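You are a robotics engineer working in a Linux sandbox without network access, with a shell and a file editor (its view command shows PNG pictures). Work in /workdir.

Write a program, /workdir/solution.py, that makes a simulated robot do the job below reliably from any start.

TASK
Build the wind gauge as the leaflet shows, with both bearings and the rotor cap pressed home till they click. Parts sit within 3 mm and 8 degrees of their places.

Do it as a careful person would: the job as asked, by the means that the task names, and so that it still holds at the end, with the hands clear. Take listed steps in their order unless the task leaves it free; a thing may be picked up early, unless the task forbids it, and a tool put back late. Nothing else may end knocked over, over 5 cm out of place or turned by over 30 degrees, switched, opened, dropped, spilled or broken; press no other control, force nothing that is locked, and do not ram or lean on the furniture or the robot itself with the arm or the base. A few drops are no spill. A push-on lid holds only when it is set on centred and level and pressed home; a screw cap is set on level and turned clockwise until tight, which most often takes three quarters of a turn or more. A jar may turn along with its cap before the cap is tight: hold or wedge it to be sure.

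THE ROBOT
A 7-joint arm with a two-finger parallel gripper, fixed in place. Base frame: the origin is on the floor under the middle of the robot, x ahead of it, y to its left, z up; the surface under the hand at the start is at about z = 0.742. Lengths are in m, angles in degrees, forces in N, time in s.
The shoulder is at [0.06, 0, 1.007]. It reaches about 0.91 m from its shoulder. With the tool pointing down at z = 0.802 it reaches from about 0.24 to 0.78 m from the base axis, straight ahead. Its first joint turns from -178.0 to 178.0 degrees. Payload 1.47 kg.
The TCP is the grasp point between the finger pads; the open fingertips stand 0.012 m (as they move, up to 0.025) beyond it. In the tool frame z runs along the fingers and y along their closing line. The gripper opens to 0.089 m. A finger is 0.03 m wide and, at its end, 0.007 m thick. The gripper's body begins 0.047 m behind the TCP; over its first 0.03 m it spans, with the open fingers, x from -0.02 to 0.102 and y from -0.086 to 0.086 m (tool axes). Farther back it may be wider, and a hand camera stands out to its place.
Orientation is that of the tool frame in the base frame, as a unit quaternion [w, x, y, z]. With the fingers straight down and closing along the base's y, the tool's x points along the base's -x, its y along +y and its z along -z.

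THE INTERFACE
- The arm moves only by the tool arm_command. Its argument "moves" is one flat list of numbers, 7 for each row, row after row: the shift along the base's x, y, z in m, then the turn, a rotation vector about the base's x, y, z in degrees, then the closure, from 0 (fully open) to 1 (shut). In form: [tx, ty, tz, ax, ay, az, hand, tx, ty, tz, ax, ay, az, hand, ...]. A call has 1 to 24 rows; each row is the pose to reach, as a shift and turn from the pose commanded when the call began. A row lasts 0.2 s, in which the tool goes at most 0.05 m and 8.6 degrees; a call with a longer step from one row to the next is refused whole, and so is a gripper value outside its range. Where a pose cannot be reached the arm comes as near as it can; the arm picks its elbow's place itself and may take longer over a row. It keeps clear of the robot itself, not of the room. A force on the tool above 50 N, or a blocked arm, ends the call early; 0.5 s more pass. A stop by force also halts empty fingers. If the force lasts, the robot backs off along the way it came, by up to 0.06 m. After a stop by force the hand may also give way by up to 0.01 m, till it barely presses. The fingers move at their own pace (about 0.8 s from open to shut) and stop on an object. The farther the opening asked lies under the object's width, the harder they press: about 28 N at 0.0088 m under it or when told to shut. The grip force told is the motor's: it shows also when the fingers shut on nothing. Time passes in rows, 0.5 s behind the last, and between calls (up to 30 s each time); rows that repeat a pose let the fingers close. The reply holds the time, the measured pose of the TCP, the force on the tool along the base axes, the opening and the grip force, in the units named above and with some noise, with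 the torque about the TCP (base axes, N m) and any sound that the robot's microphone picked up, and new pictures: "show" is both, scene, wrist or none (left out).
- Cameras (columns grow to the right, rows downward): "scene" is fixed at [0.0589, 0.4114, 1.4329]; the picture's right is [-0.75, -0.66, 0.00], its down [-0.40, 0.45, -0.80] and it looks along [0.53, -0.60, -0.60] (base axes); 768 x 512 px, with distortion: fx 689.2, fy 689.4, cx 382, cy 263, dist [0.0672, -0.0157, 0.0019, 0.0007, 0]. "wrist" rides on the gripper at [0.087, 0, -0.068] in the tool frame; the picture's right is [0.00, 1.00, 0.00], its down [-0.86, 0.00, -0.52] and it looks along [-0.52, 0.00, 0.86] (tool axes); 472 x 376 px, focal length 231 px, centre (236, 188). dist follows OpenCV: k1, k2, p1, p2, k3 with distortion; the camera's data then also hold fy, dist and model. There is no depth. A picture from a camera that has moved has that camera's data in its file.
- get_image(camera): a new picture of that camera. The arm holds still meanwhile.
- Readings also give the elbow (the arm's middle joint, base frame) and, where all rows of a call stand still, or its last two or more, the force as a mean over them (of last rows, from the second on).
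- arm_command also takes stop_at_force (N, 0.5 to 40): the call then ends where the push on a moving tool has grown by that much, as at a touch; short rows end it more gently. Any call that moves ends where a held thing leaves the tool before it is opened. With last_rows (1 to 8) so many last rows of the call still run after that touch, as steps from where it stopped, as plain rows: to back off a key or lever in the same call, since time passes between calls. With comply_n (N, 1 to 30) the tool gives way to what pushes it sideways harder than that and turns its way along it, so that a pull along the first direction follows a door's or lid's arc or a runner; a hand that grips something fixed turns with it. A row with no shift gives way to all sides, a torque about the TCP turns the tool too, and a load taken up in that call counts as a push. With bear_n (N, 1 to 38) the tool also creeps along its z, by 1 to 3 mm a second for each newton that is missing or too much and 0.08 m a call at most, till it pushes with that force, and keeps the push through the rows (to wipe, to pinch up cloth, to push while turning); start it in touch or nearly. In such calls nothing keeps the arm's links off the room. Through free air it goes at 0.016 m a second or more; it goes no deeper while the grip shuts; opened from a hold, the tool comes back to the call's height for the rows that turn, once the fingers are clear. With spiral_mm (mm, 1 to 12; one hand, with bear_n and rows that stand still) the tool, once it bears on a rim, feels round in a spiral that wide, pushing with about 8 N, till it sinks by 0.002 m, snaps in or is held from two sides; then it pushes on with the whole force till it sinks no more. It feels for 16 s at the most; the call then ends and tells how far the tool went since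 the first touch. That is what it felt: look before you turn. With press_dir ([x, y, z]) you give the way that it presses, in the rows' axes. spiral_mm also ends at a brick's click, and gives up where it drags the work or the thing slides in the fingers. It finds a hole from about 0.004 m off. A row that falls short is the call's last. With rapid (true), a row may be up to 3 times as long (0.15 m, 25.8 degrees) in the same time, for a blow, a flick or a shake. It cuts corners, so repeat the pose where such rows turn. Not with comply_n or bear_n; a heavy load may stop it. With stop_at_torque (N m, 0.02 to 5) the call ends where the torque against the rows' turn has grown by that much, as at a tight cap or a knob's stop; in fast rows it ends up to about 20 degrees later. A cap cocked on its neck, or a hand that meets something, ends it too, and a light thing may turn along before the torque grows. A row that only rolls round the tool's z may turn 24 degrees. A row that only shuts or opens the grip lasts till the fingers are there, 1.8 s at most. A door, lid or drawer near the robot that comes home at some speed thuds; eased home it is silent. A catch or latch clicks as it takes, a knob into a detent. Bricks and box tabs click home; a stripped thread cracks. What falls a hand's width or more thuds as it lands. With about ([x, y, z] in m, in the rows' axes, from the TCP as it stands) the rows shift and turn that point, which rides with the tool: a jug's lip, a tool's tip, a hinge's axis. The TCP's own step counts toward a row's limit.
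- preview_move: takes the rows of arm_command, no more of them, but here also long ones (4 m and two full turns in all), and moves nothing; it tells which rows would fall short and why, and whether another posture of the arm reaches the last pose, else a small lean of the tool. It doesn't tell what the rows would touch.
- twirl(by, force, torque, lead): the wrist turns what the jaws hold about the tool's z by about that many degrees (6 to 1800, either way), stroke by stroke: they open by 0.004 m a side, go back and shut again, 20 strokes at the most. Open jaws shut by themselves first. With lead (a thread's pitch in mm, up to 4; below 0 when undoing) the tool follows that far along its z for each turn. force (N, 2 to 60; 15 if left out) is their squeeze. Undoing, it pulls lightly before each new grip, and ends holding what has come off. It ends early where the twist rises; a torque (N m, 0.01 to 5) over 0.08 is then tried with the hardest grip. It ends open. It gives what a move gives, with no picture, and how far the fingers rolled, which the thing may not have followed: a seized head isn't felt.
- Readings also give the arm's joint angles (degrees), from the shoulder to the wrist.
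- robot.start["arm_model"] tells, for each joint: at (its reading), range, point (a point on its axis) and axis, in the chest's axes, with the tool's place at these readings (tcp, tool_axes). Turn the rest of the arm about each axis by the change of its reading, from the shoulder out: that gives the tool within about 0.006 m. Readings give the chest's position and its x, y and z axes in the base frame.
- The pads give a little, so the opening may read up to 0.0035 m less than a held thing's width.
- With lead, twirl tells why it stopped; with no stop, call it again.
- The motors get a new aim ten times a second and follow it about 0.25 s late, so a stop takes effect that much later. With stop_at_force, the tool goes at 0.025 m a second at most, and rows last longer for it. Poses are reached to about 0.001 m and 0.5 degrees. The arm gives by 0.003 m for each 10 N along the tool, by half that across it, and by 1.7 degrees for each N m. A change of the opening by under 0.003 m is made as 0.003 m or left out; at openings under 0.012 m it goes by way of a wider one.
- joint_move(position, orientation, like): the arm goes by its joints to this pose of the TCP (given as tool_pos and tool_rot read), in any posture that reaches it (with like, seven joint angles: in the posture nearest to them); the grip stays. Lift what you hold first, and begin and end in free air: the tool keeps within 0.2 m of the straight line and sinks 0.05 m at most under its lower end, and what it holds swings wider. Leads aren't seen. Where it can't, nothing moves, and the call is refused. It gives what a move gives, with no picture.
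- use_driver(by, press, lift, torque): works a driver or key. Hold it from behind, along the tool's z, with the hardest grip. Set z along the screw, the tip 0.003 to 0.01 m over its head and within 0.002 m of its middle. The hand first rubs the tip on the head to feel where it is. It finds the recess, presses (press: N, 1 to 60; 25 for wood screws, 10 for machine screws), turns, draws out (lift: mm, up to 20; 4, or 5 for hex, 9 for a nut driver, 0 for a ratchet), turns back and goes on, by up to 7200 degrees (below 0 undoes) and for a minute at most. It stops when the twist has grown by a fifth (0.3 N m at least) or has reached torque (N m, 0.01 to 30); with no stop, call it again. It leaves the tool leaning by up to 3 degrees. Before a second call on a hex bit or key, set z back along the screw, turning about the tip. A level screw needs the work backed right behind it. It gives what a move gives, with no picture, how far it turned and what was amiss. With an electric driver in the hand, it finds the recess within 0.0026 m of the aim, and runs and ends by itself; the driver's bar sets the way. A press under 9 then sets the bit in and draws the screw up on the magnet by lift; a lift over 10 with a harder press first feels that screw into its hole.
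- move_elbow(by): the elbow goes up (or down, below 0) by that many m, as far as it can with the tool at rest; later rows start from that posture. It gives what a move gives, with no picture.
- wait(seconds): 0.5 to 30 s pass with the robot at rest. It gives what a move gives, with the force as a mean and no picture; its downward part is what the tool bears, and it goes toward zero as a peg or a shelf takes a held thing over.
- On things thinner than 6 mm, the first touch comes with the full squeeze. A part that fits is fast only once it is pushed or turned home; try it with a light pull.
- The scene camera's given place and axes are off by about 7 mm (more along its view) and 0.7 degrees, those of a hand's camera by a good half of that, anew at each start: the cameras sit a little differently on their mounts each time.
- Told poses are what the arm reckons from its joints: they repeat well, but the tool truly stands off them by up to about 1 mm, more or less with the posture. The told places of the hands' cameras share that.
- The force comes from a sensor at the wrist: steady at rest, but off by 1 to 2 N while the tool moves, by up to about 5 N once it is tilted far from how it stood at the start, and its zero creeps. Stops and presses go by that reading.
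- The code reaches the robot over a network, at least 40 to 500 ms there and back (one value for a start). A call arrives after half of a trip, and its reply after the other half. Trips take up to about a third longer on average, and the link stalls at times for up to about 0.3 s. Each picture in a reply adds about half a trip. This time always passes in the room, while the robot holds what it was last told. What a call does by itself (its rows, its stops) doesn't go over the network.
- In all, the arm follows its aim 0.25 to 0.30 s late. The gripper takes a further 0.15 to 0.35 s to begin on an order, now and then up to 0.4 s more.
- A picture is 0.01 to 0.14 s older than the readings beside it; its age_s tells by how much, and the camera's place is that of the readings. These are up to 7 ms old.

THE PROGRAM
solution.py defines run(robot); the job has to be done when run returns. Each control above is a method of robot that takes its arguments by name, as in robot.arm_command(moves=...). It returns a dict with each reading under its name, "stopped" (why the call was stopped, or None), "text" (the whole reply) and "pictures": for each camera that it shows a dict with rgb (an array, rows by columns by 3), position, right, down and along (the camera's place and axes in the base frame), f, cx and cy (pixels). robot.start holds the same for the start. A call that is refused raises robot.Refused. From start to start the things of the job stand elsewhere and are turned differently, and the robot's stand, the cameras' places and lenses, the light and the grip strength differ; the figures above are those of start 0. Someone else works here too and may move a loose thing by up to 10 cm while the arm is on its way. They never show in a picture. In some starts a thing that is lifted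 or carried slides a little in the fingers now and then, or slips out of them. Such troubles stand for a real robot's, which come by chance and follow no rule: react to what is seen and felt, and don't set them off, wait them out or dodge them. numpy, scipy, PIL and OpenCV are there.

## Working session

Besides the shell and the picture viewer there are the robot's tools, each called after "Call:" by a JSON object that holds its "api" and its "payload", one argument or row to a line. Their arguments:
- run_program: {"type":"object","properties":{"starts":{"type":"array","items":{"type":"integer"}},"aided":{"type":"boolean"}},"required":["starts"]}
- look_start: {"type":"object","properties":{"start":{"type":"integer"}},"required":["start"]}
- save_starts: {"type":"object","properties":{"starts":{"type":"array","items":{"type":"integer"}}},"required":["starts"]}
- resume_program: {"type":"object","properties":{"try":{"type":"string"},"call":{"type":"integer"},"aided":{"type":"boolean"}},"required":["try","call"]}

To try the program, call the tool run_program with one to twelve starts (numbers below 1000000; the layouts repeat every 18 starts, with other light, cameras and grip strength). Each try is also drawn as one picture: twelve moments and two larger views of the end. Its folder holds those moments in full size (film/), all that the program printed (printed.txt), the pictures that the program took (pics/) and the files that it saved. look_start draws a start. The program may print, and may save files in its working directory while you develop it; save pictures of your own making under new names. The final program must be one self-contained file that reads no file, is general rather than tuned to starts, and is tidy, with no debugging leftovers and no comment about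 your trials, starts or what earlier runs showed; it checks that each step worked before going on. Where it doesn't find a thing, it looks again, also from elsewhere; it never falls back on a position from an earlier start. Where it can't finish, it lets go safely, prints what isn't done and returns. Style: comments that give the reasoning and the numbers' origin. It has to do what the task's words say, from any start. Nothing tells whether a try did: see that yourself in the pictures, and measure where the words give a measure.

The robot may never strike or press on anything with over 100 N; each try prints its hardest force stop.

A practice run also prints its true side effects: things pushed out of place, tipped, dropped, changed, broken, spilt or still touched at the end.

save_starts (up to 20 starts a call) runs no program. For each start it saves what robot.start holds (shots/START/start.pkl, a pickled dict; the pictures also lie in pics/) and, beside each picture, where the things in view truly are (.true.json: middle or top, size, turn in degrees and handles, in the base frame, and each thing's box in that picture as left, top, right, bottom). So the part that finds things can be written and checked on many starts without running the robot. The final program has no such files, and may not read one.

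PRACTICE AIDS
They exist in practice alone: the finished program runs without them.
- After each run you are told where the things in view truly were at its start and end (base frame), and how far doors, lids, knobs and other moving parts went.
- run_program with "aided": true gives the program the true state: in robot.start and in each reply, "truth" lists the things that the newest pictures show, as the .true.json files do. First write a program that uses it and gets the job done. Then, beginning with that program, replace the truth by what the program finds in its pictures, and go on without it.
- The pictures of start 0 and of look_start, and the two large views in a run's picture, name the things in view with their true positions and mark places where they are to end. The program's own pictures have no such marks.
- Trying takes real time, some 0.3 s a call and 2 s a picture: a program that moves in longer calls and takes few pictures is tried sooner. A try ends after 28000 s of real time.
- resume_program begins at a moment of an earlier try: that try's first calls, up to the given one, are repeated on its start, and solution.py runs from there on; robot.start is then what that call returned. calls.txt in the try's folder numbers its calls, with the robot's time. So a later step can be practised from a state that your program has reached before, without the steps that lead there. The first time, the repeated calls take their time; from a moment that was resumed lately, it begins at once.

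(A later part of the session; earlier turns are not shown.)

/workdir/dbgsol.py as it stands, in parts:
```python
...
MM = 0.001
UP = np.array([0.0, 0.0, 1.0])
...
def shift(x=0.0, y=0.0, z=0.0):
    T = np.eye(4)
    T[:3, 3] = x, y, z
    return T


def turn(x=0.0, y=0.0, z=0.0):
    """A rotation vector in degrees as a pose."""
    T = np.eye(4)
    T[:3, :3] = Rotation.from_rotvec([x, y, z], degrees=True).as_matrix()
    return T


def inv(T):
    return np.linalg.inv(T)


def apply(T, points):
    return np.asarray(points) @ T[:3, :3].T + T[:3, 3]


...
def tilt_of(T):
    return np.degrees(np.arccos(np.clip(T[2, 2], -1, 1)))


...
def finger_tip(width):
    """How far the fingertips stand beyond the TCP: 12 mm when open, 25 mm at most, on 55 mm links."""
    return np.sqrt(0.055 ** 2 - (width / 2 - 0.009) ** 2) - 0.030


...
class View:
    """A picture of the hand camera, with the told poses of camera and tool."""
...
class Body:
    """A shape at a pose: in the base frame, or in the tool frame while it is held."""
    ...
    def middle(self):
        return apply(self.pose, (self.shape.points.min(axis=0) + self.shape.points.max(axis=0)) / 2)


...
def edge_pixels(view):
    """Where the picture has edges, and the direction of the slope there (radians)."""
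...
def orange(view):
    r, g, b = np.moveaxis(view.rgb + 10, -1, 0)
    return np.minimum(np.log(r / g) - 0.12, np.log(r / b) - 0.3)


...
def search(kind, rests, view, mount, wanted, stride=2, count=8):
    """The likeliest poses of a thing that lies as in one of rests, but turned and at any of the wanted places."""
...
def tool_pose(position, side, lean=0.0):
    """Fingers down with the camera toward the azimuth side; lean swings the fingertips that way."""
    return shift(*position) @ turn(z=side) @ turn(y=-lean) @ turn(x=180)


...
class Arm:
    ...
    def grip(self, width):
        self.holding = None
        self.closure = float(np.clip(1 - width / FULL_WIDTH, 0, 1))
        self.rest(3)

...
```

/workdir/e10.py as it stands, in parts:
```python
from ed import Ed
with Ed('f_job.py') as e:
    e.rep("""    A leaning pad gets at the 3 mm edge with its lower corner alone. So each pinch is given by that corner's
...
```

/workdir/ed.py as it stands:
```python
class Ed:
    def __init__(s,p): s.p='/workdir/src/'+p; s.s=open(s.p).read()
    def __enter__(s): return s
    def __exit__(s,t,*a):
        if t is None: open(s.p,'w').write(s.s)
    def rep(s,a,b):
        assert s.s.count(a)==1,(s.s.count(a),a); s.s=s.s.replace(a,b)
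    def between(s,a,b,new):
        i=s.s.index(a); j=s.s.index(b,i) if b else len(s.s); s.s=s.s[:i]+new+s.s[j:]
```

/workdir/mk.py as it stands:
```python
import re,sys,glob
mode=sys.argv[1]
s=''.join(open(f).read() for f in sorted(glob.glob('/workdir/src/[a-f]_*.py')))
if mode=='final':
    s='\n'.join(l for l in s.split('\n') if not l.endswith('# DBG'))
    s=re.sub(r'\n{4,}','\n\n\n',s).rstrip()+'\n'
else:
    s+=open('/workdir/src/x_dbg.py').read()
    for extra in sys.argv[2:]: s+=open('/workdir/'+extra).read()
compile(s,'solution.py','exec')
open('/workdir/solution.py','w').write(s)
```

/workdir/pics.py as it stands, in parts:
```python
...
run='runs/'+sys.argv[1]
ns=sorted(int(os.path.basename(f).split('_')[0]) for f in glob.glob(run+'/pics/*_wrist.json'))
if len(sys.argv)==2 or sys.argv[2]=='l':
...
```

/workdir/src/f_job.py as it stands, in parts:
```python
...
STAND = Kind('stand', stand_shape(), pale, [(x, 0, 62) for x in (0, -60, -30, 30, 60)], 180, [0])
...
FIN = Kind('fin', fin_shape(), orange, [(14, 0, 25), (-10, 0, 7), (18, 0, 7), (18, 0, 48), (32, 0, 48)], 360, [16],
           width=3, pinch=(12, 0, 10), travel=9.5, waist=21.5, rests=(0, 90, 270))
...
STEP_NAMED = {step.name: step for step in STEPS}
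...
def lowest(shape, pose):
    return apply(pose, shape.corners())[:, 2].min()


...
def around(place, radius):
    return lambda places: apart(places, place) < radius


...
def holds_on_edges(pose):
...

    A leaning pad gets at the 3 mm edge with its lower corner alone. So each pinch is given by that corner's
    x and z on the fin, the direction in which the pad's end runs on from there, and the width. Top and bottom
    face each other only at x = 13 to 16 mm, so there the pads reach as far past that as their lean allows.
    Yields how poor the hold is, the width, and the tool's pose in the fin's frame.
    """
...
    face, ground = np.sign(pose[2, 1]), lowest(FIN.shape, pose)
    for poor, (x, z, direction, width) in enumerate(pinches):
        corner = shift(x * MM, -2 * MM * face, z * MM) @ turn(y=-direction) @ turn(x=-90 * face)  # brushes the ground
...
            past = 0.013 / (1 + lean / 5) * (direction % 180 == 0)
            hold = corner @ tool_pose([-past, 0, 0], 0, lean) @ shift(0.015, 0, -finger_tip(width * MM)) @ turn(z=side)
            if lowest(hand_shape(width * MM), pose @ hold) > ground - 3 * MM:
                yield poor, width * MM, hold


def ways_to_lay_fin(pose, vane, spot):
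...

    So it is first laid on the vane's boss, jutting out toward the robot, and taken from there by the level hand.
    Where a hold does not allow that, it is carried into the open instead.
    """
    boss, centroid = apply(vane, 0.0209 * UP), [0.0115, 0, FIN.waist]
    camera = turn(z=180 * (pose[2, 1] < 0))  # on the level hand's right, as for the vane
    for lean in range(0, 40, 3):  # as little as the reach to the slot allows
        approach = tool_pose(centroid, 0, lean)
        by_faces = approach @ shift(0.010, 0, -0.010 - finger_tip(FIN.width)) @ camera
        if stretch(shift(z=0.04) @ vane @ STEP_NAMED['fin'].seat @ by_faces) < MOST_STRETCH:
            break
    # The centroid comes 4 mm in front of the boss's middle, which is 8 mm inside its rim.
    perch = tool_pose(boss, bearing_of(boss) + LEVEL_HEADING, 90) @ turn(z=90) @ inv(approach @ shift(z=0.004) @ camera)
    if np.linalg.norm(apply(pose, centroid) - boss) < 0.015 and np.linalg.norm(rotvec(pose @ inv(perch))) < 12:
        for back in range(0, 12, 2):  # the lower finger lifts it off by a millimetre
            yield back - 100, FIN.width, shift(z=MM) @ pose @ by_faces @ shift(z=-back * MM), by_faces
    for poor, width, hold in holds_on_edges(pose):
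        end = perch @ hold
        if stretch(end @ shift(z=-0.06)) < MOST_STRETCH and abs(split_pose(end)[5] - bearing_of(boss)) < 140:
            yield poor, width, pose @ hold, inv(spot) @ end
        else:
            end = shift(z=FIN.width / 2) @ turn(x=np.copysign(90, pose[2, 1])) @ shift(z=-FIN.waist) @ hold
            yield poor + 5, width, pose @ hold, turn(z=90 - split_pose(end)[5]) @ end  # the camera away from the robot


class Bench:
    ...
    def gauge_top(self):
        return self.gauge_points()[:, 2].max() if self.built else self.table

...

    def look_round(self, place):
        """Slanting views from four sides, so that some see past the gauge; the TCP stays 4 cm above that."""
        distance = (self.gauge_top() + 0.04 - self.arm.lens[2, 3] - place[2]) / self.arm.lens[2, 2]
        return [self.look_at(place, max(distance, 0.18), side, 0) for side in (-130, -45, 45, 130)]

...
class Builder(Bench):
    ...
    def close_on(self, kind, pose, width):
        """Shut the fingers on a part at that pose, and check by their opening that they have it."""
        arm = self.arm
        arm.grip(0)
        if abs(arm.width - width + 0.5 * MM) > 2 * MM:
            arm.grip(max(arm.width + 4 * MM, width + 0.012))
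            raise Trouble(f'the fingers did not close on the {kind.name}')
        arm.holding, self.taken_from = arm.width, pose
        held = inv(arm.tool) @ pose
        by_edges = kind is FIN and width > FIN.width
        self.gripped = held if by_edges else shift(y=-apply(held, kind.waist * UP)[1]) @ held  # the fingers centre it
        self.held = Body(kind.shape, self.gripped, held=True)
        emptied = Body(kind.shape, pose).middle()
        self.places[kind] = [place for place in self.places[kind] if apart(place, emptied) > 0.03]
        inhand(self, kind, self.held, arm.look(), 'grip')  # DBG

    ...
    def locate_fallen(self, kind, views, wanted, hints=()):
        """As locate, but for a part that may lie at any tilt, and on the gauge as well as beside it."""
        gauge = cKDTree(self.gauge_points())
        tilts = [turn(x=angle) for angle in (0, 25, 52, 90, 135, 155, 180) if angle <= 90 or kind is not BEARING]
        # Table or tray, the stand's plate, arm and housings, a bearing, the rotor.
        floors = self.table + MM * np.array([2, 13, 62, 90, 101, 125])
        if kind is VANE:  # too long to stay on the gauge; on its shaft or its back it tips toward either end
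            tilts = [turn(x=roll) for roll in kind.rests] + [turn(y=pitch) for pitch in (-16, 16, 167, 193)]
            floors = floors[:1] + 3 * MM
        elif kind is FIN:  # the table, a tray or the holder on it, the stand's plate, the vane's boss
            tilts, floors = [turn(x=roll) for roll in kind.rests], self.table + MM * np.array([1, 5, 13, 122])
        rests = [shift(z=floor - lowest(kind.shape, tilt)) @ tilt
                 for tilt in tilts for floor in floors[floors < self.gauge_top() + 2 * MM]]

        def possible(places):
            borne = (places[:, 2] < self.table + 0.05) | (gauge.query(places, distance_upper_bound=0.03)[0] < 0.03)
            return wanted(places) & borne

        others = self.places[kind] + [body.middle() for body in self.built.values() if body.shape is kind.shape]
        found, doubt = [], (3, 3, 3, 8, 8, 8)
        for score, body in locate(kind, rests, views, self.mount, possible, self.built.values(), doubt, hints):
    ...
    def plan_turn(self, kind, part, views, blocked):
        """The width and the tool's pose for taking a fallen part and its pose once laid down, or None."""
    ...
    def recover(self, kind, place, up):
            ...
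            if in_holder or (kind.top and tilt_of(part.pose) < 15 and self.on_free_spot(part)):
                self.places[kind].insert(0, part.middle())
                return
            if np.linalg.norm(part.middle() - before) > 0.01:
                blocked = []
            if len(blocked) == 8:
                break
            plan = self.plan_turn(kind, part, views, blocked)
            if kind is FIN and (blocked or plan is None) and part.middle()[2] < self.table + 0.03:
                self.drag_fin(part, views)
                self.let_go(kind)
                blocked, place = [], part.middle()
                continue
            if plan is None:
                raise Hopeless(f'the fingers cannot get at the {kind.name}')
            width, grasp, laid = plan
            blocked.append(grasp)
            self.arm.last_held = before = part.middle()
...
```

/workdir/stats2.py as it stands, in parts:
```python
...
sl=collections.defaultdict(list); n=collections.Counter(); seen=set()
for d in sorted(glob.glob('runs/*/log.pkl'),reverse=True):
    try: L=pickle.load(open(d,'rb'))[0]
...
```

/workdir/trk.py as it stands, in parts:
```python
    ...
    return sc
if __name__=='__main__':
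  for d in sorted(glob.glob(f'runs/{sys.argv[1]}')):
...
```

```bash
cd /workdir && cat > e11.py <<'E'
from ed import Ed
with Ed('f_job.py') as e:
    e.rep("""        corner = shift(x * MM, -2 * MM * face, z * MM) @ turn(y=-direction) @ turn(x=-90 * face)  # brushes the ground
""","""        # The corner is aimed a millimetre into the ground, since the arm is off by as much, and gives at 3 N.
        corner = shift(x * MM, -2.7 * MM * face, z * MM) @ turn(y=-direction) @ turn(x=-90 * face)
""")
    e.rep("""pose @ hold) > ground - 3 * MM:
                yield poor, width * MM, hold""","""pose @ hold) > ground - 3.5 * MM:
                yield poor + lean / 4, width * MM, hold""")
    e.rep("""    Where a hold does not allow that, it is carried into the open instead.
    \"\"\"
    boss, centroid = apply(vane, 0.0209 * UP), [0.0115, 0, FIN.waist]
""","""    Where a hold does not allow that, it is carried into the open instead.
    \"\"\"
    boss, centroid = apply(vane, 0.0209 * UP), [0.0115, 0, FIN.waist]
    if abs(pose[2, 1]) < 0.5:  # it stands on an edge; let go of at a slant, it falls flat
        for side, lean in product((-90, 90), range(0, 31, 10)):
            side += np.degrees(np.arctan2(pose[1, 1], pose[0, 1]))
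            grasp = tool_pose(apply(pose, centroid), side, lean) @ shift(z=-finger_tip(FIN.width))
            end = tool_pose([0, 0, 0], 90) @ turn(x=25)
            yield 0, FIN.width, grasp, shift(z=0.008 - lowest(FIN.shape, end @ inv(grasp) @ pose)) @ end
        return
""")
    e.rep("""        arm = self.arm
        arm.grip(0)
        if abs(arm.width - width""","""        arm, by_edges = self.arm, kind is FIN and width > FIN.width
        arm.grip(width - 0.009 if by_edges else 0)  # fingers that shut on nothing there would reach into the ground
        if abs(arm.width - width""")
    e.rep("""        by_edges = kind is FIN and width > FIN.width
""","")
    e.rep("""        elif kind is FIN:  # the table, a tray or the holder on it, the stand's plate, the vane's boss
            tilts, floors = [turn(x=roll) for roll in kind.rests], self.table + MM * np.array([1, 5, 13, 122])
""","""        elif kind is FIN:  # it can also stand on a long edge, or lie tipped over in the slot of its holder
            tilts = [turn(x=roll) for roll in kind.rests] + [turn(y=pitch) for pitch in (106, -121, 79, -107)]
            floors = floors[[0, 1, -1]]
""")
    e.rep("floors[floors < self.gauge_top() + 2 * MM]]","floors[floors < self.gauge_top() + 5 * MM]]")
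    e.rep("""            if kind is FIN and (blocked or plan is None) and part.middle()[2] < self.table + 0.03:
""","""            flat_on_ground = abs(part.pose[2, 1]) > 0.5 and part.middle()[2] < self.table + 0.03
            if kind is FIN and flat_on_ground and (blocked or plan is None):
""")
E
PYTHONPATH=. python3 e11.py; python3 mk.py debug; cp solution.py dbgsol.py; cat > offfin.py <<'E'
import sys,glob,json,time,pickle
from PIL import Image
from dbgsol import *
def load(d):
    LOG,m=pickle.load(open(d+'/log.pkl','rb')); fs=sorted(glob.glob(d+'/pics/*_wrist.json'),key=lambda f:int(f.split('/')[-1].split('_')[0]))[1:]
    assert len(fs)==len(LOG),(len(fs),len(LOG))
    def V(i):
        j=json.load(open(fs[i])); j['rgb']=np.array(Image.open(fs[i].replace('.json','.png')).convert('RGB'))
        return View(dict(pictures=dict(wrist=j),tool=LOG[i]['tool'],width=LOG[i]['width']))
    return LOG,m,V,fs
def builder(l,m):
    b=Builder.__new__(Builder); b.mount=m; b.built={k:Body(STAND.shape if k=='stand' else STEP_NAMED[k].kind.shape,p) for k,p in l['built'].items()}; b.table=b.built['stand'].pose[2,3]; b.places={FIN:[]}
    class A: reply=l
    b.arm=A; return b
if __name__=='__main__':
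    d,t0=sys.argv[1],float(sys.argv[2]); LOG,m,V,fs=load(d)
    ix=[i for i,l in enumerate(LOG) if 'look_round' in l['tag'] and l['clock']>t0][:4]
    b=builder(LOG[ix[0]],m); views=[V(i) for i in ix]
    c=[t['centre'] for i in ix for t in LOG[i]['truth'] if t['name']=='tail fin'][0]; t=time.time()
    f=b.locate_fallen(FIN,views,around(np.array(c),0.2)); print(d[-3:],[fs[i][-14:-11] for i in ix],round(time.time()-t),((f[0][1].middle()-c)/MM).round(1),round(tilt_of(f[0][1].pose)))
    b.plan_turn(FIN,f[0][1],views,[])
E
for a in "381 0" "382 0" "383 0" "384 726" "387 690"; do set -- $a; T=$2; [ $T = 0 ] && T=$(grep '== fin' runs/058_start$1/printed.txt | cut -d' ' -f3); python3 offfin.py runs/058_start$1 $T > /tmp/o$1.txt 2>&1 & done; python3 offfin.py runs/057_start386 250 > /tmp/o386.txt 2>&1; wait; cat /tmp/o38?.txt; nproc
```

```text
  fallen [0.77, 0.16, 0.14, 0.09]381 ['295', '299', '303', '307'] 342 [ 0.3 -0.4  0.2] 79
  turn 19 3 [-10.   1. -96.] [ 1.  0. 23.] 89
  fallen [0.6, 0.17, 0.13, 0.13]382 ['277', '283', '288', '292'] 184 [ 0.8 -0.9 -1.3] 77
  turn 18 3 [  0.   0. -93.] [ 1. -0. 23.] 78
  fallen [0.51, 0.16, 0.13, 0.11]383 ['293', '297', '301', '306'] 295 [-0.2 -1.5 -4.6] 115
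  fallen [0.49, 0.25, 0.16, 0.07]384 ['393', '399', '403', '407'] 379 [-0.3 -0.6  6.5] 75
  turn 25 3 [-0. -0. 36.] [ 1. -0. 23.] 76
  fallen [0.52, 0.25, 0.15, 0.12]386 ['221', '226', '230', '234'] 331 [ 1.9 -1.3 -2.4] 121
  turn 48 3 [   0.    0. -105.] [-0.  0. 26.] 118
  fallen [0.77, 0.16, 0.14, 0.11]387 ['360', '365', '369', '373'] 363 [-1.2  0.6 -0.2] 89
  turn 22 31 [  -4.   -0. -110.] [-39.  10.  20.] 90
2
```

```bash
cd /workdir && cat > t.py <<'E'
from offfin import *
LOG,m,V,fs=load('runs/058_start387')
ix=[i for i,l in enumerate(LOG) if 'look_round' in l['tag'] and l['clock']>690][:4]
b=builder(LOG[ix[0]],m); print([LOG[i]['clock'] for i in ix],[t['centre'] for i in ix for t in LOG[i]['truth'] if t['name']=='tail fin'][0])
print([(l['clock'],[t['centre'][2] for t in l['truth'] if t['name']=='tail fin']) for l in LOG if 'look_round' in l['tag']][::4])
E
python3 t.py; python3 offfin.py runs/058_start387 760
```

```text
[691.3, 697.9, 706.7, 713.2] [0.527, -0.365, 0.751]
[(533.0, [0.751]), (599.8, [0.751]), (691.3, [0.751]), (795.5, [0.874]), (968.7, [0.874]), (1031.4, [0.874]), (1095.4, [0.874])]
  fallen [0.19, 0.19, 0.14, 0.13]387 ['397', '399', '401', '403'] 98 [  2.9 -15.5 -90. ] 113
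```

```bash
cd /workdir && cat > t.py <<'E'
from offfin import *
LOG,m,V,fs=load('runs/058_start387')
ix=[i for i,l in enumerate(LOG) if 'look_round' in l['tag'] and l['clock']>760][:4]
b=builder(LOG[ix[0]],m); c=np.array([t['centre'] for i in ix for t in LOG[i]['truth'] if t['name']=='tail fin'][0])
ims=[]
for i in ix:
    v=V(i); e=edge_pixels(v)[0]; ims.append(np.vstack([v.rgb[60:300,90:390],(np.dstack([orange(v)>0,e,e])*200)[60:300,90:390]]))
    rests=[shift(z=b.table+0.125-lowest(FIN.shape,t))@t for t in (turn(x=90),turn(x=270))]
    ps=search(FIN,rests,v,m,around(c,0.05)); print(v.faint,[((Body(FIN.shape,p).middle()-c)/MM).round().tolist() for p in ps[:3]])
Image.fromarray(np.hstack(ims).astype(np.uint8)).save('mfin2.png')
E
python3 t.py
```

```text
2.376272 [[-2.0, 1.0, 2.0], [-2.0, 2.0, 2.0], [4.0, -36.0, 2.0]]
3.1328018 [[-1.0, -0.0, 2.0], [-0.0, -0.0, 2.0], [11.0, 17.0, 2.0]]
2.2602887 [[2.0, 0.0, 2.0], [1.0, -0.0, 2.0], [0.0, -2.0, 2.0]]
2.6944366 [[0.0, 2.0, 2.0], [-0.0, 4.0, 2.0], [-1.0, 2.0, 2.0]]
```

View /workdir/mfin2.png

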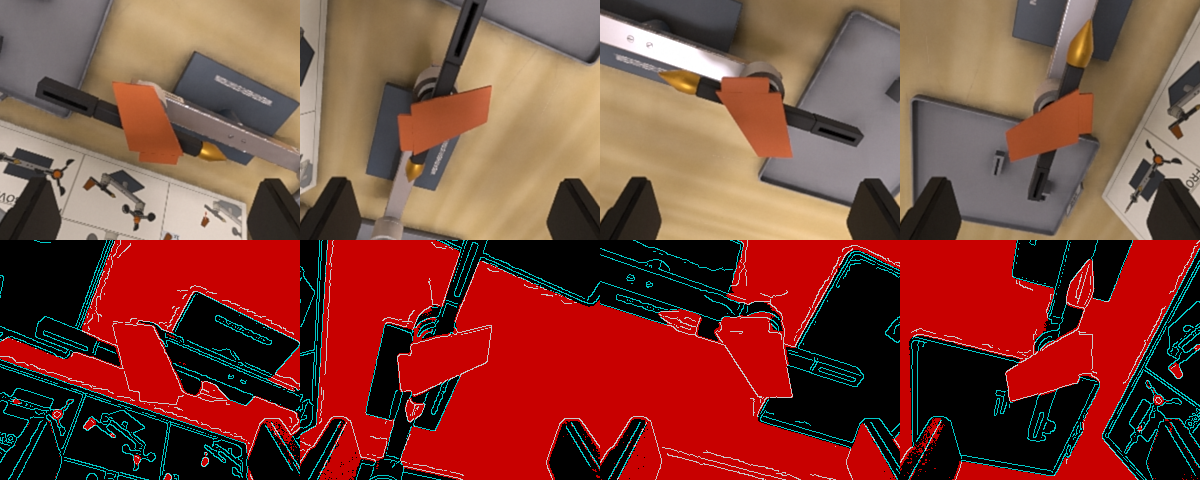

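```bash
cd /workdir && ls && wc -l src/*.py && grep -n "def " src/f_job.py
```

```text
aided.py
chk054.py
crop.py
dbgsol.py
dev.py
dims.pkl
dims.py
dims2.py
drop1.py
drop2.py
drop3.py
drop4.py
drop5.py
drop6.py
e1.py
e10.py
e11.py
e2.py
e3.py
e9.py
ed.py
exp1.py
fin5.py
final_v1.py
final_v2.py
final_v3.py
final_v4.py
final_v5.py
final_v6.py
final_v7.py
finpick.pkl
finplan.py
fins.pkl
fins.py
finstory.sh
fk.py
fs.sh
kin.py
lib0.py
lib1.py
m384.png
m386.png
mfin.png
mfin2.png
mk.py
mont.py
o1.txt
o2.txt
off.py
off384.py
offfin.py
pics
pics.py
probe.py
reach.py
res368.py
runs
shots
slides.py
slides2.py
solution.py
spin1.py
src
src_old1
src_old10
src_old11
src_old2
src_old3
src_old4
src_old5
src_old6
src_old7
src_old8
src_old9
start0
stats.py
stats2.py
story.sh
summ.sh
t.py
t1.py
t103.py
t2.py
t3.py
t368.pkl
t368.py
t368b.py
trk.py
v
  201 src/a_geom.py
   57 src/b_shapes.py
  172 src/c_vision.py
  196 src/d_find.py
  152 src/e_arm.py
 1111 src/f_job.py
   45 src/x_dbg.py
 1934 total
22:    def __init__(self, name, shape, tone, spots, period, levels,
28:    def without_spin(self, doubt):
54:    def __init__(self, name, kind, parent, seat):
77:def within_reach(tool, limit=0.63):
87:def at_height(tool, z):
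91:def ahead_of(tool):
96:def level(pose):
100:def lowest(shape, pose):
104:def apart(a, b):
109:def around(place, radius):
113:def way_out(tool):
119:def pad_places(slant, *stances):
135:def ways_to_lay(kind, pose):
169:def ways_to_lay_vane(pose):
195:def holds_on_shaft(pose):
213:def holds_on_edges(pose):
233:def ways_to_lay_fin(pose, vane, spot):
270:    def __init__(self, robot):
280:    def gauge_points(self):
284:    def gauge_top(self):
287:    def safe_height(self):
293:    def clearance(self, shape, pose):
299:    def on_bench(self, places):
304:    def free_spot(self):
308:    def rise(self, height):
312:    def tip_hand(self, goal, height):
328:    def go_over(self, goal):
344:    def viewpoint(self, target, distance, side=0.0, lean=31.0):
352:    def look_at(self, target, distance, side=0.0, lean=31.0):
356:    def look_twice(self, place):
362:    def look_closely(self, place, side=0):
365:    def look_round(self, place):
370:    def spot_on_table(self, distance, azimuth):
373:    def survey(self, sweep):
379:    def find_stand(self):
400:    def calibrate(self, rough):
421:    def family(self, name):
426:    def note_pose(self, name, pose):
431:    def refit(self, name, doubt, views, extra=()):
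443:    def refit_gauge(self, views, name, extra=()):
450:    def find_gauge_again(self):
462:    def respin(self, name, views):
475:    def __init__(self, robot):
484:    def locate(self, kind, views, wanted):
489:    def find(self, kind):
513:    def seated(self, step, held):
521:    def plan_grasp(self, step, part, views):
550:    def close_on(self, kind, pose, width):
565:    def pick(self, step):
597:    def track(self, kind, view):
616:    def line_up(self, step):
632:    def insert(self, kind, goal, axis):
671:    def in_slot(self):
686:    def place(self, step):
704:    def release(self, kind):
710:    def set_down(self, kind, pose):
719:    def let_go(self, kind):
732:    def sits(self, step, views):
753:    def inspect(self, step):
767:    def press(self, step):
771:        def over(gap):
800:    def locate_fallen(self, kind, views, wanted, hints=()):
815:        def possible(places):
832:    def find_fallen(self, kind, place):
856:    def on_free_spot(self, part):
859:    def has_room(self, hand, tool):
864:    def approach(self, tool):
871:    def plan_turn(self, kind, part, views, blocked):
902:    def drag_fin(self, part, views):
906:        def crowded(pull):
930:    def take_fallen(self, kind, part, width, grasp):
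955:    def recover(self, kind, place, up):
1002:    def place_sideways(self, step):
1017:    def do(self, step):
1055:    def true_up(self, step, handle):
1083:    def build(self):
1095:    def withdraw(self):
1103:def run(robot):
```

```bash
cd /workdir && sed -n 1,470p src/f_job.py
```

```text
# ---------------------------------------------------------------- the job

MOST_STRETCH = 0.642  # leaves the elbow bent by about 16 degrees
LEVEL_HEADING = 22    # a level hand so far left of the line from the shoulder keeps the forearm 30 degrees off its stop
SEEN = 0.5            # likeness from which a thing counts as found; real ones score 0.65 to 0.95
SHOWN = 0.4           # support from which a thing is where it is expected; chance edges give 0.3


class Kind:
    """What is known about one sort of thing; lengths are given in mm.

    spots: points that show its tone. period: the turn after which it looks the same again (0 if round).
    levels: heights over the table at which its origin may rest. width: between the fingers.
    pinch: where the fingertips end on it. travel: how far it goes into its seat.
    top: for what has to be pressed home, the height of the face to press on.
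    waist and rests: for a part that can be picked up again after a fall, the height of the middle of its
    rim, bar or blade, and the tilts at which it can lie.
    """

    def __init__(self, name, shape, tone, spots, period, levels,
                 width=0, pinch=(0, 0, 0), travel=0, top=0, waist=0, rests=()):
        self.name, self.shape, self.tone, self.period, self.rests = name, shape, tone, period, rests
        self.spots, self.levels, self.pinch = np.array(spots) * MM, np.array(levels) * MM, np.array(pinch) * MM
        self.width, self.travel, self.top, self.waist = width * MM, travel * MM, top * MM, waist * MM

    def without_spin(self, doubt):
        """No picture tells a round thing's turn about its axis."""
        return (*doubt[:5], doubt[5] if self.period else 0)


WRIST = wrist_shape()
FLOORS = (4, 0, 13)  # a tray's floor, the table, the stand's plate
VANE_SHAFT, VANE_BAR = 0.0094, 0.013  # widths; the bar is 12 mm square, and 14 mm high at the tail
STAND = Kind('stand', stand_shape(), pale, [(x, 0, 62) for x in (0, -60, -30, 30, 60)], 180, [0])
BEARING = Kind('bearing', bearing_shape(), steel, [(0, 0, 14)], 0, FLOORS,
               width=30, pinch=(0, 0, 6), travel=4, top=14, waist=7, rests=(0, 90, 180))
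HUB = Kind('hub', hub_shape(), black, [(0, 0, 0), (18, 0, -4), (-9, 16, -4), (-9, -16, -4)], 120, [52],
           width=48, pinch=(0, 0, -19), travel=25, waist=-8, rests=(0, 55, 138))
SCOOP = Kind('scoop', scoop_shape(), black, [(45, 6, 5), (55, 12, 5), (66, 6, 5), (30, 0, 5), (0, 0, 5)], 360, [20],
             width=12, pinch=(17, 0, 2.5), travel=11.6)
CAP = Kind('cap', cap_shape(), orange, [(0, 0, 15)], 0, FLOORS,
           width=30, pinch=(0, 0, 3.5), travel=6.5, top=16, waist=7, rests=(0, 90, 180))
VANE = Kind('vane', vane_shape(), black, [(x, 0, 12) for x in (0, -40, -20, 20, 40, 60, 78)], 360, [35],
            width=24, pinch=(0, 0, 1.5), travel=25, waist=11.9, rests=(0, 90, 180, 270))
FIN = Kind('fin', fin_shape(), orange, [(14, 0, 25), (-10, 0, 7), (18, 0, 7), (18, 0, 48), (32, 0, 48)], 360, [16],
           width=3, pinch=(12, 0, 10), travel=9.5, waist=21.5, rests=(0, 90, 270))


class Step:
    """One part's place: seat is its pose in its parent's frame once it is set in."""

    def __init__(self, name, kind, parent, seat):
        self.name, self.kind, self.parent, self.seat = name, kind, parent, seat


# The leaflet's steps 2 to 7. Bearings and cap stop 1 mm short of home until they are pressed.
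STEPS = [Step('rotor bearing', BEARING, 'stand', shift(-0.110, 0, 0.088)),
         Step('vane bearing', BEARING, 'stand', shift(0.110, 0, 0.088)),
         Step('hub', HUB, 'stand', shift(-0.110, 0, 0.1195)),
         Step('first scoop', SCOOP, 'hub', shift(0.0135)),
         Step('second scoop', SCOOP, 'hub', turn(z=-120) @ shift(0.0135)),
         Step('third scoop', SCOOP, 'hub', turn(z=120) @ shift(0.0135)),
         Step('cap', CAP, 'hub', shift(z=0.0115)),
         Step('vane', VANE, 'stand', shift(0.110, 0, 0.1030)),
         Step('fin', FIN, 'vane', shift(0.0623, 0, 0.0181))]
STEP_NAMED = {step.name: step for step in STEPS}

# Rounds of overview pictures, as (distance from the shoulder, azimuth) of the spot under the camera.
# They show 0.4 m to either side, so the hand can stay over the middle of the bench and away from the walls.
SWEEPS = [[(0.60, 25), (0.60, -8), (0.60, -40)],
          [(0.44, -45), (0.44, -8), (0.44, 30)],
          [(0.68, 18), (0.68, -14), (0.68, -33)]]


def within_reach(tool, limit=0.63):
    """The pose, drawn in toward the shoulder as far as the arm's length demands."""
    inward = unit((SHOULDER - tool[:3, 3]) * [1, 1, 0])
    for _ in range(200):
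        if stretch(tool) <= limit:
            break
        tool = shift(*2 * MM * inward) @ tool
    return tool


def at_height(tool, z):
    return shift(z=z - tool[2, 3]) @ tool


def ahead_of(tool):
    """The level direction from the fingers toward the camera."""
    return unit(tool[:3, 0] * [1, 1, 0])


def level(pose):
    return upright(pose[:3, 3], yaw_of(pose))


def lowest(shape, pose):
    return apply(pose, shape.corners())[:, 2].min()


def apart(a, b):
    """The distance between places as seen from above."""
    return np.linalg.norm((a - b)[..., :2], axis=-1)


def around(place, radius):
    return lambda places: apart(places, place) < radius


def way_out(tool):
    """Poses back along the fingers and then up, since what they are at may lie under the gauge."""
    return [shift(z=up) @ tool @ shift(z=-back)
            for back, up in ((0, 0), (0.02, 0), (0.045, 0), (0.07, 0), (0.07, 0.03), (0.07, 0.06))]


def pad_places(slant, *stances):
    """Places of the fingertips against a round part's middle that hold it well and stay 1.5 mm off the ground.

    The pads touch its rim along a line 12 mm long that slants against the fingers. Each stance is a lean
    and the height of the part's middle. Yields how many mm of that line a place misses, and the place.
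    """
    line = np.arange(-5.5, 6)[:, None] * [np.sin(np.radians(slant)), -np.cos(np.radians(slant))]
    leans, heights = np.radians([lean for lean, _ in stances]), np.array([height for _, height in stances]) / MM
    for across in (-10, -5, 0, 5, 10):
        room = np.min((heights - 1.5 + across * np.sin(leans) - 15 * np.abs(np.sin(leans))) / np.cos(leans))
        for deep in {min(room, 1), min(room, 6)}:
            missed = np.sum((np.abs(line[:, 0] - across) > 12.5) | (line[:, 1] > deep - 1))
            if missed <= 7:
                yield missed, shift(across * MM, 0, deep * MM)


def ways_to_lay(kind, pose):
    """Ways to take a round part at that pose and lay it down at the origin: upright, on its side or upside down.

    The fingers close level and across the part's axis, so a change of their lean tips the part. Between
    -30 and 60 degrees of lean the hand clears the table, which allows a quarter turn in one go.
    Yields how poor the hold is, the width gripped, and the tool's pose for taking and for laying down.
    """
    centre, tilt = apply(pose, kind.waist * UP), tilt_of(pose)
    above = centre[2] - lowest(kind.shape, pose)
    heights = {rest: -lowest(kind.shape, turn(y=rest) @ shift(z=-kind.waist)) for rest in kind.rests}
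    toward, leans = np.degrees(np.arctan2(pose[1, 2], pose[0, 2])), range(-30, 71, 10)
    if abs(wrap(tilt, 90)) < 8:
        tilt = 90 * round(tilt / 90)
    lies = [(toward, tilt), (toward + 180, -tilt)] if tilt % 180 else product(range(0, 360, 10), {tilt, -tilt})
    # The hub's rim stands so high that it can also be taken askew, which brings more of the table into reach.
    skews = (0, -20, 20, -40, 40) if kind is HUB and tilt % 180 else (0,)
    for (side, tipped), lean, rest, skew in product(lies, leans, heights, skews):
        new_lean = lean + tipped - np.copysign(rest, tipped)
        least, most = (0, 40) if kind is HUB and rest == 0 else (-30, 60)
        if least <= new_lean <= most:
            askew = shift(*centre) @ turn(*skew * pose[:3, 2]) @ tool_pose([0, 0, 0], side, lean)
            room = above - abs(askew[2, 1]) * (kind.width / 2 + 0.013)
            for missed, tips in pad_places(lean + tipped, (lean, room), (new_lean, heights[rest])):
                hold = tips @ shift(z=-finger_tip(kind.width))
                yield (missed + abs(tips[0, 3]) / (8 * MM) + abs(skew) / 10, kind.width,
                       askew @ hold, tool_pose(heights[rest] * UP, 180, new_lean) @ hold)
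    if tilt == 90 and kind.top:  # it may have rolled against something, which leaves only its faces free
        for side, lean, across in product((toward + 90, toward - 90), leans, (-5, 0, 5)):
            hold = shift(across * MM, 0, -finger_tip(kind.top))
            if across * lean >= 0 or abs(lean) < 40:
                yield (abs(across) / 8, kind.top,
                       tool_pose(centre, side, lean) @ hold, tool_pose(heights[90] * UP, 90) @ hold)


def ways_to_lay_vane(pose):
    """As ways_to_lay. From its back the vane is turned on its side by the shaft, and otherwise brought upright.

    For that the pads fit on its bar behind the nose or on the tail, best with the camera on the shaft's side.
    Where room or reach are lacking, it is first carried into the open and laid down as it lay before.
    """
    if tilt_of(pose) > 135:
        as_before = shift(z=0.0194) @ turn(z=90) @ turn(x=180)
        tips = shift(z=-finger_tip(VANE_SHAFT))
        for way in (-1, 1):  # the pads' corners stay 3 mm off the boss at first and off the table at last
            hold = shift(0, 0.004 * way, -0.0105) @ turn(x=30 * way) @ turn(z=90 * way) @ tips
            yield 0, VANE_SHAFT, pose @ hold, tool_pose(0.016 * UP, 180, 60) @ tips
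    else:
        roll = 180 if tilt_of(pose) < 45 else np.copysign(90, pose[2, 1])
        as_before = shift(z=VANE.width / 2) @ turn(x=roll)
        for along, side, lean in product((-0.034, 0.060), (0, 180), (0, -12, 12, -24, 24)):
            tips = shift(along, 0, VANE.waist) @ turn(x=roll) @ shift(z=(4.5 - abs(lean) / 6) * MM)
            hold = tips @ turn(z=side) @ turn(y=lean) @ shift(z=-finger_tip(VANE_BAR))
            # The last joint's stop lets a level hand have its camera only on the right.
            laid = np.eye(4) if hold[2, 1] < 0.5 else as_before
            yield abs(along) / 0.01 + 10 * (inv(hold)[0, 3] < 0), VANE_BAR, pose @ hold, laid @ hold
    for poor, hold in holds_on_shaft(pose) if tilt_of(pose) > 45 else ():
        end = as_before @ hold
        yield poor, VANE_SHAFT, pose @ hold, turn(z=180 * (end[1, 0] < 0)) @ end  # the camera away from the robot


def holds_on_shaft(pose):
    """Level holds on a lying vane's shaft that clear its boss and the ground; they allow leans up to 50 degrees.

    Yields how poor the hold is, and the tool's pose in the vane's frame.
    """
    hand, ground = hand_shape(VANE_SHAFT + 6 * MM), lowest(VANE.shape, pose)
    for spin, slant in product(range(0, 360, 30), range(-140, 141, 10)):
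        attitude = shift(z=-0.02) @ turn(z=spin) @ turn(y=slant)
        x_up, y_up, z_up = (pose @ attitude)[2, :3]
        if abs(y_up) > 0.2 or not -5 < np.degrees(np.arctan2(x_up, -z_up)) < 55:
            continue
        for across, deep in product(range(-10, 11, 5), (3, 8, 14)):
            hold = attitude @ shift(across * MM, 0, deep * MM - finger_tip(VANE_SHAFT))
            room = min(lowest(hand, pose @ hold) - ground, hand.distance(apply(inv(hold), VANE.shape.points)))
            if room > 2 * MM:
                yield 10 + (abs(across) - deep) / 4, hold


def holds_on_edges(pose):
    """Holds that pinch a flat fin by the ends of its tab, by top and bottom, or by its two slanting edges.

    A leaning pad gets at the 3 mm edge with its lower corner alone. So each pinch is given by that corner's
    x and z on the fin, the direction in which the pad's end runs on from there, and the width. Top and bottom
    face each other only at x = 13 to 16 mm, so there the pads reach as far past that as their lean allows.
    Yields how poor the hold is, the width, and the tool's pose in the fin's frame.
    """
    pinches = (0, -1.5, -90, 31.4), (13, 22.9, 0, 64.8), (16, 22.9, 180, 64.8), (9, 13.5, 66.4, 36.4)
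    face, ground = np.sign(pose[2, 1]), lowest(FIN.shape, pose)
    for poor, (x, z, direction, width) in enumerate(pinches):
        # The corner is aimed a millimetre into the ground, since the arm is off by as much, and gives at 3 N.
        corner = shift(x * MM, -2.7 * MM * face, z * MM) @ turn(y=-direction) @ turn(x=-90 * face)
        for lean, side in product(range(0, 25, 4), (0, 180)):
            past = 0.013 / (1 + lean / 5) * (direction % 180 == 0)
            hold = corner @ tool_pose([-past, 0, 0], 0, lean) @ shift(0.015, 0, -finger_tip(width * MM)) @ turn(z=side)
            if lowest(hand_shape(width * MM), pose @ hold) > ground - 3.5 * MM:
                yield poor + lean / 4, width * MM, hold


def ways_to_lay_fin(pose, vane, spot):
    """As ways_to_lay, with the origin at that spot. The fin has to end up held by its faces.

    So it is first laid on the vane's boss, jutting out toward the robot, and taken from there by the level hand.
    Where a hold does not allow that, it is carried into the open instead.
    """
    boss, centroid = apply(vane, 0.0209 * UP), [0.0115, 0, FIN.waist]
    if abs(pose[2, 1]) < 0.5:  # it stands on an edge; let go of at a slant, it falls flat
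        for side, lean in product((-90, 90), range(0, 31, 10)):
            side += np.degrees(np.arctan2(pose[1, 1], pose[0, 1]))
            grasp = tool_pose(apply(pose, centroid), side, lean) @ shift(z=-finger_tip(FIN.width))
            end = tool_pose([0, 0, 0], 90) @ turn(x=25)
            yield 0, FIN.width, grasp, shift(z=0.008 - lowest(FIN.shape, end @ inv(grasp) @ pose)) @ end
        return
    camera = turn(z=180 * (pose[2, 1] < 0))  # on the level hand's right, as for the vane
    for lean in range(0, 40, 3):  # as little as the reach to the slot allows
        approach = tool_pose(centroid, 0, lean)
        by_faces = approach @ shift(0.010, 0, -0.010 - finger_tip(FIN.width)) @ camera
        if stretch(shift(z=0.04) @ vane @ STEP_NAMED['fin'].seat @ by_faces) < MOST_STRETCH:
            break
    # The centroid comes 4 mm in front of the boss's middle, which is 8 mm inside its rim.
    perch = tool_pose(boss, bearing_of(boss) + LEVEL_HEADING, 90) @ turn(z=90) @ inv(approach @ shift(z=0.004) @ camera)
    if np.linalg.norm(apply(pose, centroid) - boss) < 0.015 and np.linalg.norm(rotvec(pose @ inv(perch))) < 12:
        for back in range(0, 12, 2):  # the lower finger lifts it off by a millimetre
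            yield back - 100, FIN.width, shift(z=MM) @ pose @ by_faces @ shift(z=-back * MM), by_faces
    for poor, width, hold in holds_on_edges(pose):
        end = perch @ hold
        if stretch(end @ shift(z=-0.06)) < MOST_STRETCH and abs(split_pose(end)[5] - bearing_of(boss)) < 140:
            yield poor, width, pose @ hold, inv(spot) @ end
        else:
            end = shift(z=FIN.width / 2) @ turn(x=np.copysign(90, pose[2, 1])) @ shift(z=-FIN.waist) @ hold
            yield poor + 5, width, pose @ hold, turn(z=90 - split_pose(end)[5]) @ end  # the camera away from the robot


class Bench:
    """What is known of the table and of the gauge on it, and how to get about and look there."""

    def __init__(self, robot):
        self.arm = Arm(robot)
        self.mount = np.eye(4)  # the hand camera's true pose in the frame of its told one
        self.table = 0.742      # the task's figure, until the stand has been measured
        self.built = {}         # the stand and the parts on it, by name
        self.held = None        # the part that was gripped last
        self.overviews = []

    # ---- getting about

    def gauge_points(self):
        return np.vstack([apply(body.pose, np.vstack([body.shape.points, body.shape.corners()]))
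                          for body in self.built.values()])

    def gauge_top(self):
        return self.gauge_points()[:, 2].max() if self.built else self.table

    def safe_height(self):
        """The TCP's height for crossing the bench. A part is carried low, 25 mm over the gauge."""
        if self.arm.holding is None:
            return max(self.gauge_top(), self.table + 0.14) + 0.05
        return self.gauge_top() + 0.025 + self.arm.aim[2, 3] - lowest(self.held.shape, self.arm.aim @ self.held.pose)

    def clearance(self, shape, pose):
        """How far a shape at that pose stays from the gauge."""
        corners = apply(pose, shape.corners())
        return min(shape.distance(apply(inv(pose), self.gauge_points())),
                   *(body.shape.distance(apply(inv(body.pose), corners)) for body in self.built.values()))

    def on_bench(self, places):
        """Which places lie in the working area: a tray's width and a bit to either side of the stand."""
        x, y, _ = apply(inv(self.built['stand'].pose), places).T
        return (np.abs(x) < 0.52) & (np.abs(y + 0.1) < 0.35) & (apart(places, SHOULDER) < 0.92)

    def free_spot(self):
        """A pose on the bare table in front of the stand, clear of the rotor by half the hand's width."""
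        return self.built['stand'].pose @ shift(y=-0.18)

    def rise(self, height):
        if self.arm.aim[2, 3] < height - 5 * MM:
            self.arm.travel(within_reach(at_height(self.arm.aim, height), MOST_STRETCH))

    def tip_hand(self, goal, height):
        """Change between a hanging and a level hand, over the free spot and by way of pointing to the left.

        That puts the wrist joint 76 mm above the level hand. Tipped straight ahead, it would hang down to the table.
        """
        arm, place = self.arm, shift(*self.free_spot()[:2, 3], height)
        hanging = tool_pose([0, 0, 0], split_pose(goal if lies_level(goal) else arm.aim)[5])
        left = turn(*70 * unit((place[:3, 3] - SHOULDER) * [1, 1, 0])) @ hanging
        way = (hanging, left, shift(*-goal[:3, 3]) @ goal) if lies_level(goal) else (left, hanging)
        self.rise(height)
        for attitude in way:
            arm.travel(place @ attitude)
            print('  tip', arm.reply['joint angles'])  # DBG
        if arm.reply['joint angles'][5] < 10:
            raise Trouble('the wrist has bent the wrong way')

    def go_over(self, goal):
        """Rise, cross at a safe height and come down to the goal."""
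        arm, height = self.arm, self.safe_height()
        swing = np.linalg.norm(rotvec(goal @ inv(arm.aim)))
        if apart(goal[:3, 3], arm.aim[:3, 3]) > 0.05 or swing > 20:
            self.rise(height)
            if lies_level(goal) != lies_level(arm.aim):
                self.tip_hand(goal, height + 0.08)
            if arm.twisted() and not lies_level(goal):
                self.rise(height + 0.08)
                with suppress(Trouble):  # if that is refused, the straight way is still open
                    arm.swing_to(within_reach(at_height(goal, height + 0.08)))
            if goal[2, 3] < height - 5 * MM:
                arm.travel(within_reach(at_height(goal, height), MOST_STRETCH))
        arm.travel(goal)

    def viewpoint(self, target, distance, side=0.0, lean=31.0):
        """A pose that aims the camera at the target; side counts from the direction away from the robot.

        The camera is tipped by 31 degrees on the hand, so with that lean it looks straight down.
        """
        tool = tool_pose([0, 0, 0], bearing_of(target) + side, lean)
        return within_reach(shift(*(target - apply(tool @ self.arm.lens, [0, 0, distance]))) @ tool)

    def look_at(self, target, distance, side=0.0, lean=31.0):
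        self.go_over(self.viewpoint(target, distance, side, lean))
        return self.arm.look()

    def look_twice(self, place):
        """Two views from either side of a place, so that heights show and nothing is seen only edge-on."""
        frame = upright([*place[:2], self.table], bearing_of(place))
        height = max(self.safe_height() - self.table, 0.19) + 0.10
        return [self.look_at(apply(frame, [-0.09, y, 0]), height, lean=14) for y in (0.08, -0.08)]

    def look_closely(self, place, side=0):
        return [self.look_at(place, 0.19, side - 60, 20), self.look_at(place, 0.19, side, 5)]

    def look_round(self, place):
        """Slanting views from four sides, so that some see past the gauge; the TCP stays 4 cm above that."""
        distance = (self.gauge_top() + 0.04 - self.arm.lens[2, 3] - place[2]) / self.arm.lens[2, 2]
        return [self.look_at(place, max(distance, 0.18), side, 0) for side in (-130, -45, 45, 130)]

    def spot_on_table(self, distance, azimuth):
        return apply(upright([*SHOULDER[:2], self.table], azimuth), [distance, 0, 0])

    def survey(self, sweep):
        self.overviews = [self.look_at(self.spot_on_table(*spot), 0.42, lean=28) for spot in sweep]
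        return self.overviews

    # ---- the stand

    def find_stand(self):
        self.arm.grip(FULL_WIDTH)
        self.arm.swing_to(self.viewpoint(self.spot_on_table(*SWEEPS[0][0]), 0.42, lean=28))
        for sweep in SWEEPS:
            self.survey(sweep)
            found = []
            for view in self.overviews:  # one by one, since they do not agree before the camera is calibrated
                for pose in search(STAND, [shift(z=self.table)], view, self.mount, around(SHOULDER, 0.9), 3, 6):
                    stand = Body(STAND.shape, pose)
                    fit([(stand, (8, 8, 15, 0, 0, 4))], [view], self.mount, reaches=(6, 5, 4, 3, 3, 2, 2))
                    shown = len(visible_edges(stand, view, self.mount)[0]) / len(STAND.shape.points)
                    found.append((support(stand, [view], self.mount) * min(shown / 0.4, 1), stand))
            print('stand', [round(s, 2) for s, _ in found])  # DBG
            for score, stand in sorted(found, key=lambda pair: -pair[0])[:1]:
                # The SPEED end is the left one for someone who faces the leaflet from the robot's side.
                if wrap(yaw_of(stand.pose) - bearing_of(stand.pose[:3, 3])) > 0:
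                    stand.pose = stand.pose @ turn(z=180)
                if score > SEEN and self.calibrate(stand.pose):
                    return
        raise Trouble('the stand was not found')

    def calibrate(self, rough):
        """Views of the stand from all round give its pose and the camera's true place on the hand."""
        spots = [(0, 0.25, 0, 25), (-0.08, 0.18, 80, 0), (-0.08, 0.19, 150, -20), (0.08, 0.18, 0, 0),
                 (0.08, 0.18, -80, 10), (0.06, 0.19, -150, -15), (0, 0.24, -70, 45)]
        taken = [(abs(side), self.look_at(apply(rough, [x, 0, 0.092]), distance, side, lean))
                 for x, distance, side, lean in spots]
        views = [view for _, view in sorted(taken, key=lambda pair: pair[0])]
        for guess in ((0, 0), (0.009, 0), (-0.009, 0), (0, 0.009), (0, -0.009)):
            stand, mount = Body(STAND.shape, rough), shift(*guess)
            free = [(stand, (10, 10, 10, 0, 0, 5))]
            fit(free, views[:1], mount, reaches=(12, 8, 6, 4, 3))
            for count in range(2, len(views) + 1):  # like views first: they disagree least while the mount is off
                mount = fit(free, views[:count], mount, reaches=(12, 8, 5, 3), mount_doubt=(3, 3, 3, 0.15, 0.15, 0.15))
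            mount = fit(free, views, mount, mount_doubt=(5, 5, 5, 0.6, 0.6, 0.6))
            scores = [support(stand, [view], mount) for view in views]
            print('mount', show(mount), 'stand', show(stand.pose), np.round(scores, 2)); truth(self.arm, 'arm', stand.pose)  # DBG
            if min(scores) > max(SHOWN, 0.55 * max(scores)):
                self.mount, self.table, self.built['stand'] = mount, stand.pose[2, 3], stand
                return True
        return False

    def family(self, name):
        """A built thing and all that sits on it."""
        children = [step.name for step in STEPS if step.parent == name and step.name in self.built]
        return [self.built[name], *(body for child in children for body in self.family(child))]

    def note_pose(self, name, pose):
        change = pose @ inv(self.built[name].pose)
        for body in self.family(name):
            body.pose = change @ body.pose

    def refit(self, name, doubt, views, extra=()):
        """Measure a built thing anew; returns how well it shows in the last view that has enough of it in sight."""
        body = Body(self.built[name].shape, self.built[name].pose)
        scene = [*extra, *(other for other in self.built.values() if other is not self.built[name])]
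        telling = [view for view in views if len(visible_edges(body, view, self.mount, scene)[0]) > 100]
        fit([(body, doubt)], views, self.mount, scene)
        score = support(body, telling[-1:] or views, self.mount, scene)
        print('  ', name, round(score, 2), len(telling), ((body.pose - self.built[name].pose)[:2, 3] / MM).round(1), end='')  # DBG
        if score > SHOWN and telling:
            self.note_pose(name, body.pose)
        return score

    def refit_gauge(self, views, name, extra=()):
        """Measure the stand and then the named thing on it; False if that is not where it was."""
        score = self.refit('stand', (3, 3, 0.3, 0, 0, 2), views, extra)
        if name != 'stand':
            score = self.refit(name, (1.5, 1.5, 0.3, 2, 2, 5), views, extra)
        return score > SHOWN

    def find_gauge_again(self):
        """The stand is loose and may have been moved, and rotor and vane may have spun on it."""
        before = self.built['stand'].pose
        views = self.look_twice(before[:3, 3])
        found = locate(STAND, [shift(z=self.table)], views, self.mount, around(before[:3, 3], 0.2))
        if not found or found[0][0] < SHOWN:
            raise Trouble('the stand is no longer to be seen')
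        pose = level(found[0][1].pose)
        self.note_pose('stand', pose @ turn(z=180 * (abs(yaw_of(pose @ inv(before))) > 90)))
        for name in {'hub', 'vane'} & set(self.built):
            self.respin(name, views)

    def respin(self, name, views):
        """Find the turn of the hub or the vane in its bearing; what sits on it shows that best."""
        pose, period = self.built[name].pose, STEP_NAMED[name].kind.period
        whole = Body(Shape(), pose)
        for body in self.family(name):
            whole.shape.include(body.shape, inv(pose) @ body.pose)
        starts = [pose @ turn(z=spin) for spin in np.arange(-period / 2, period / 2, 3)]
        fit_best(whole, starts, (1.5, 1.5, 0.3, 2, 2, 5), views, self.mount, ())
        self.note_pose(name, whole.pose)
```

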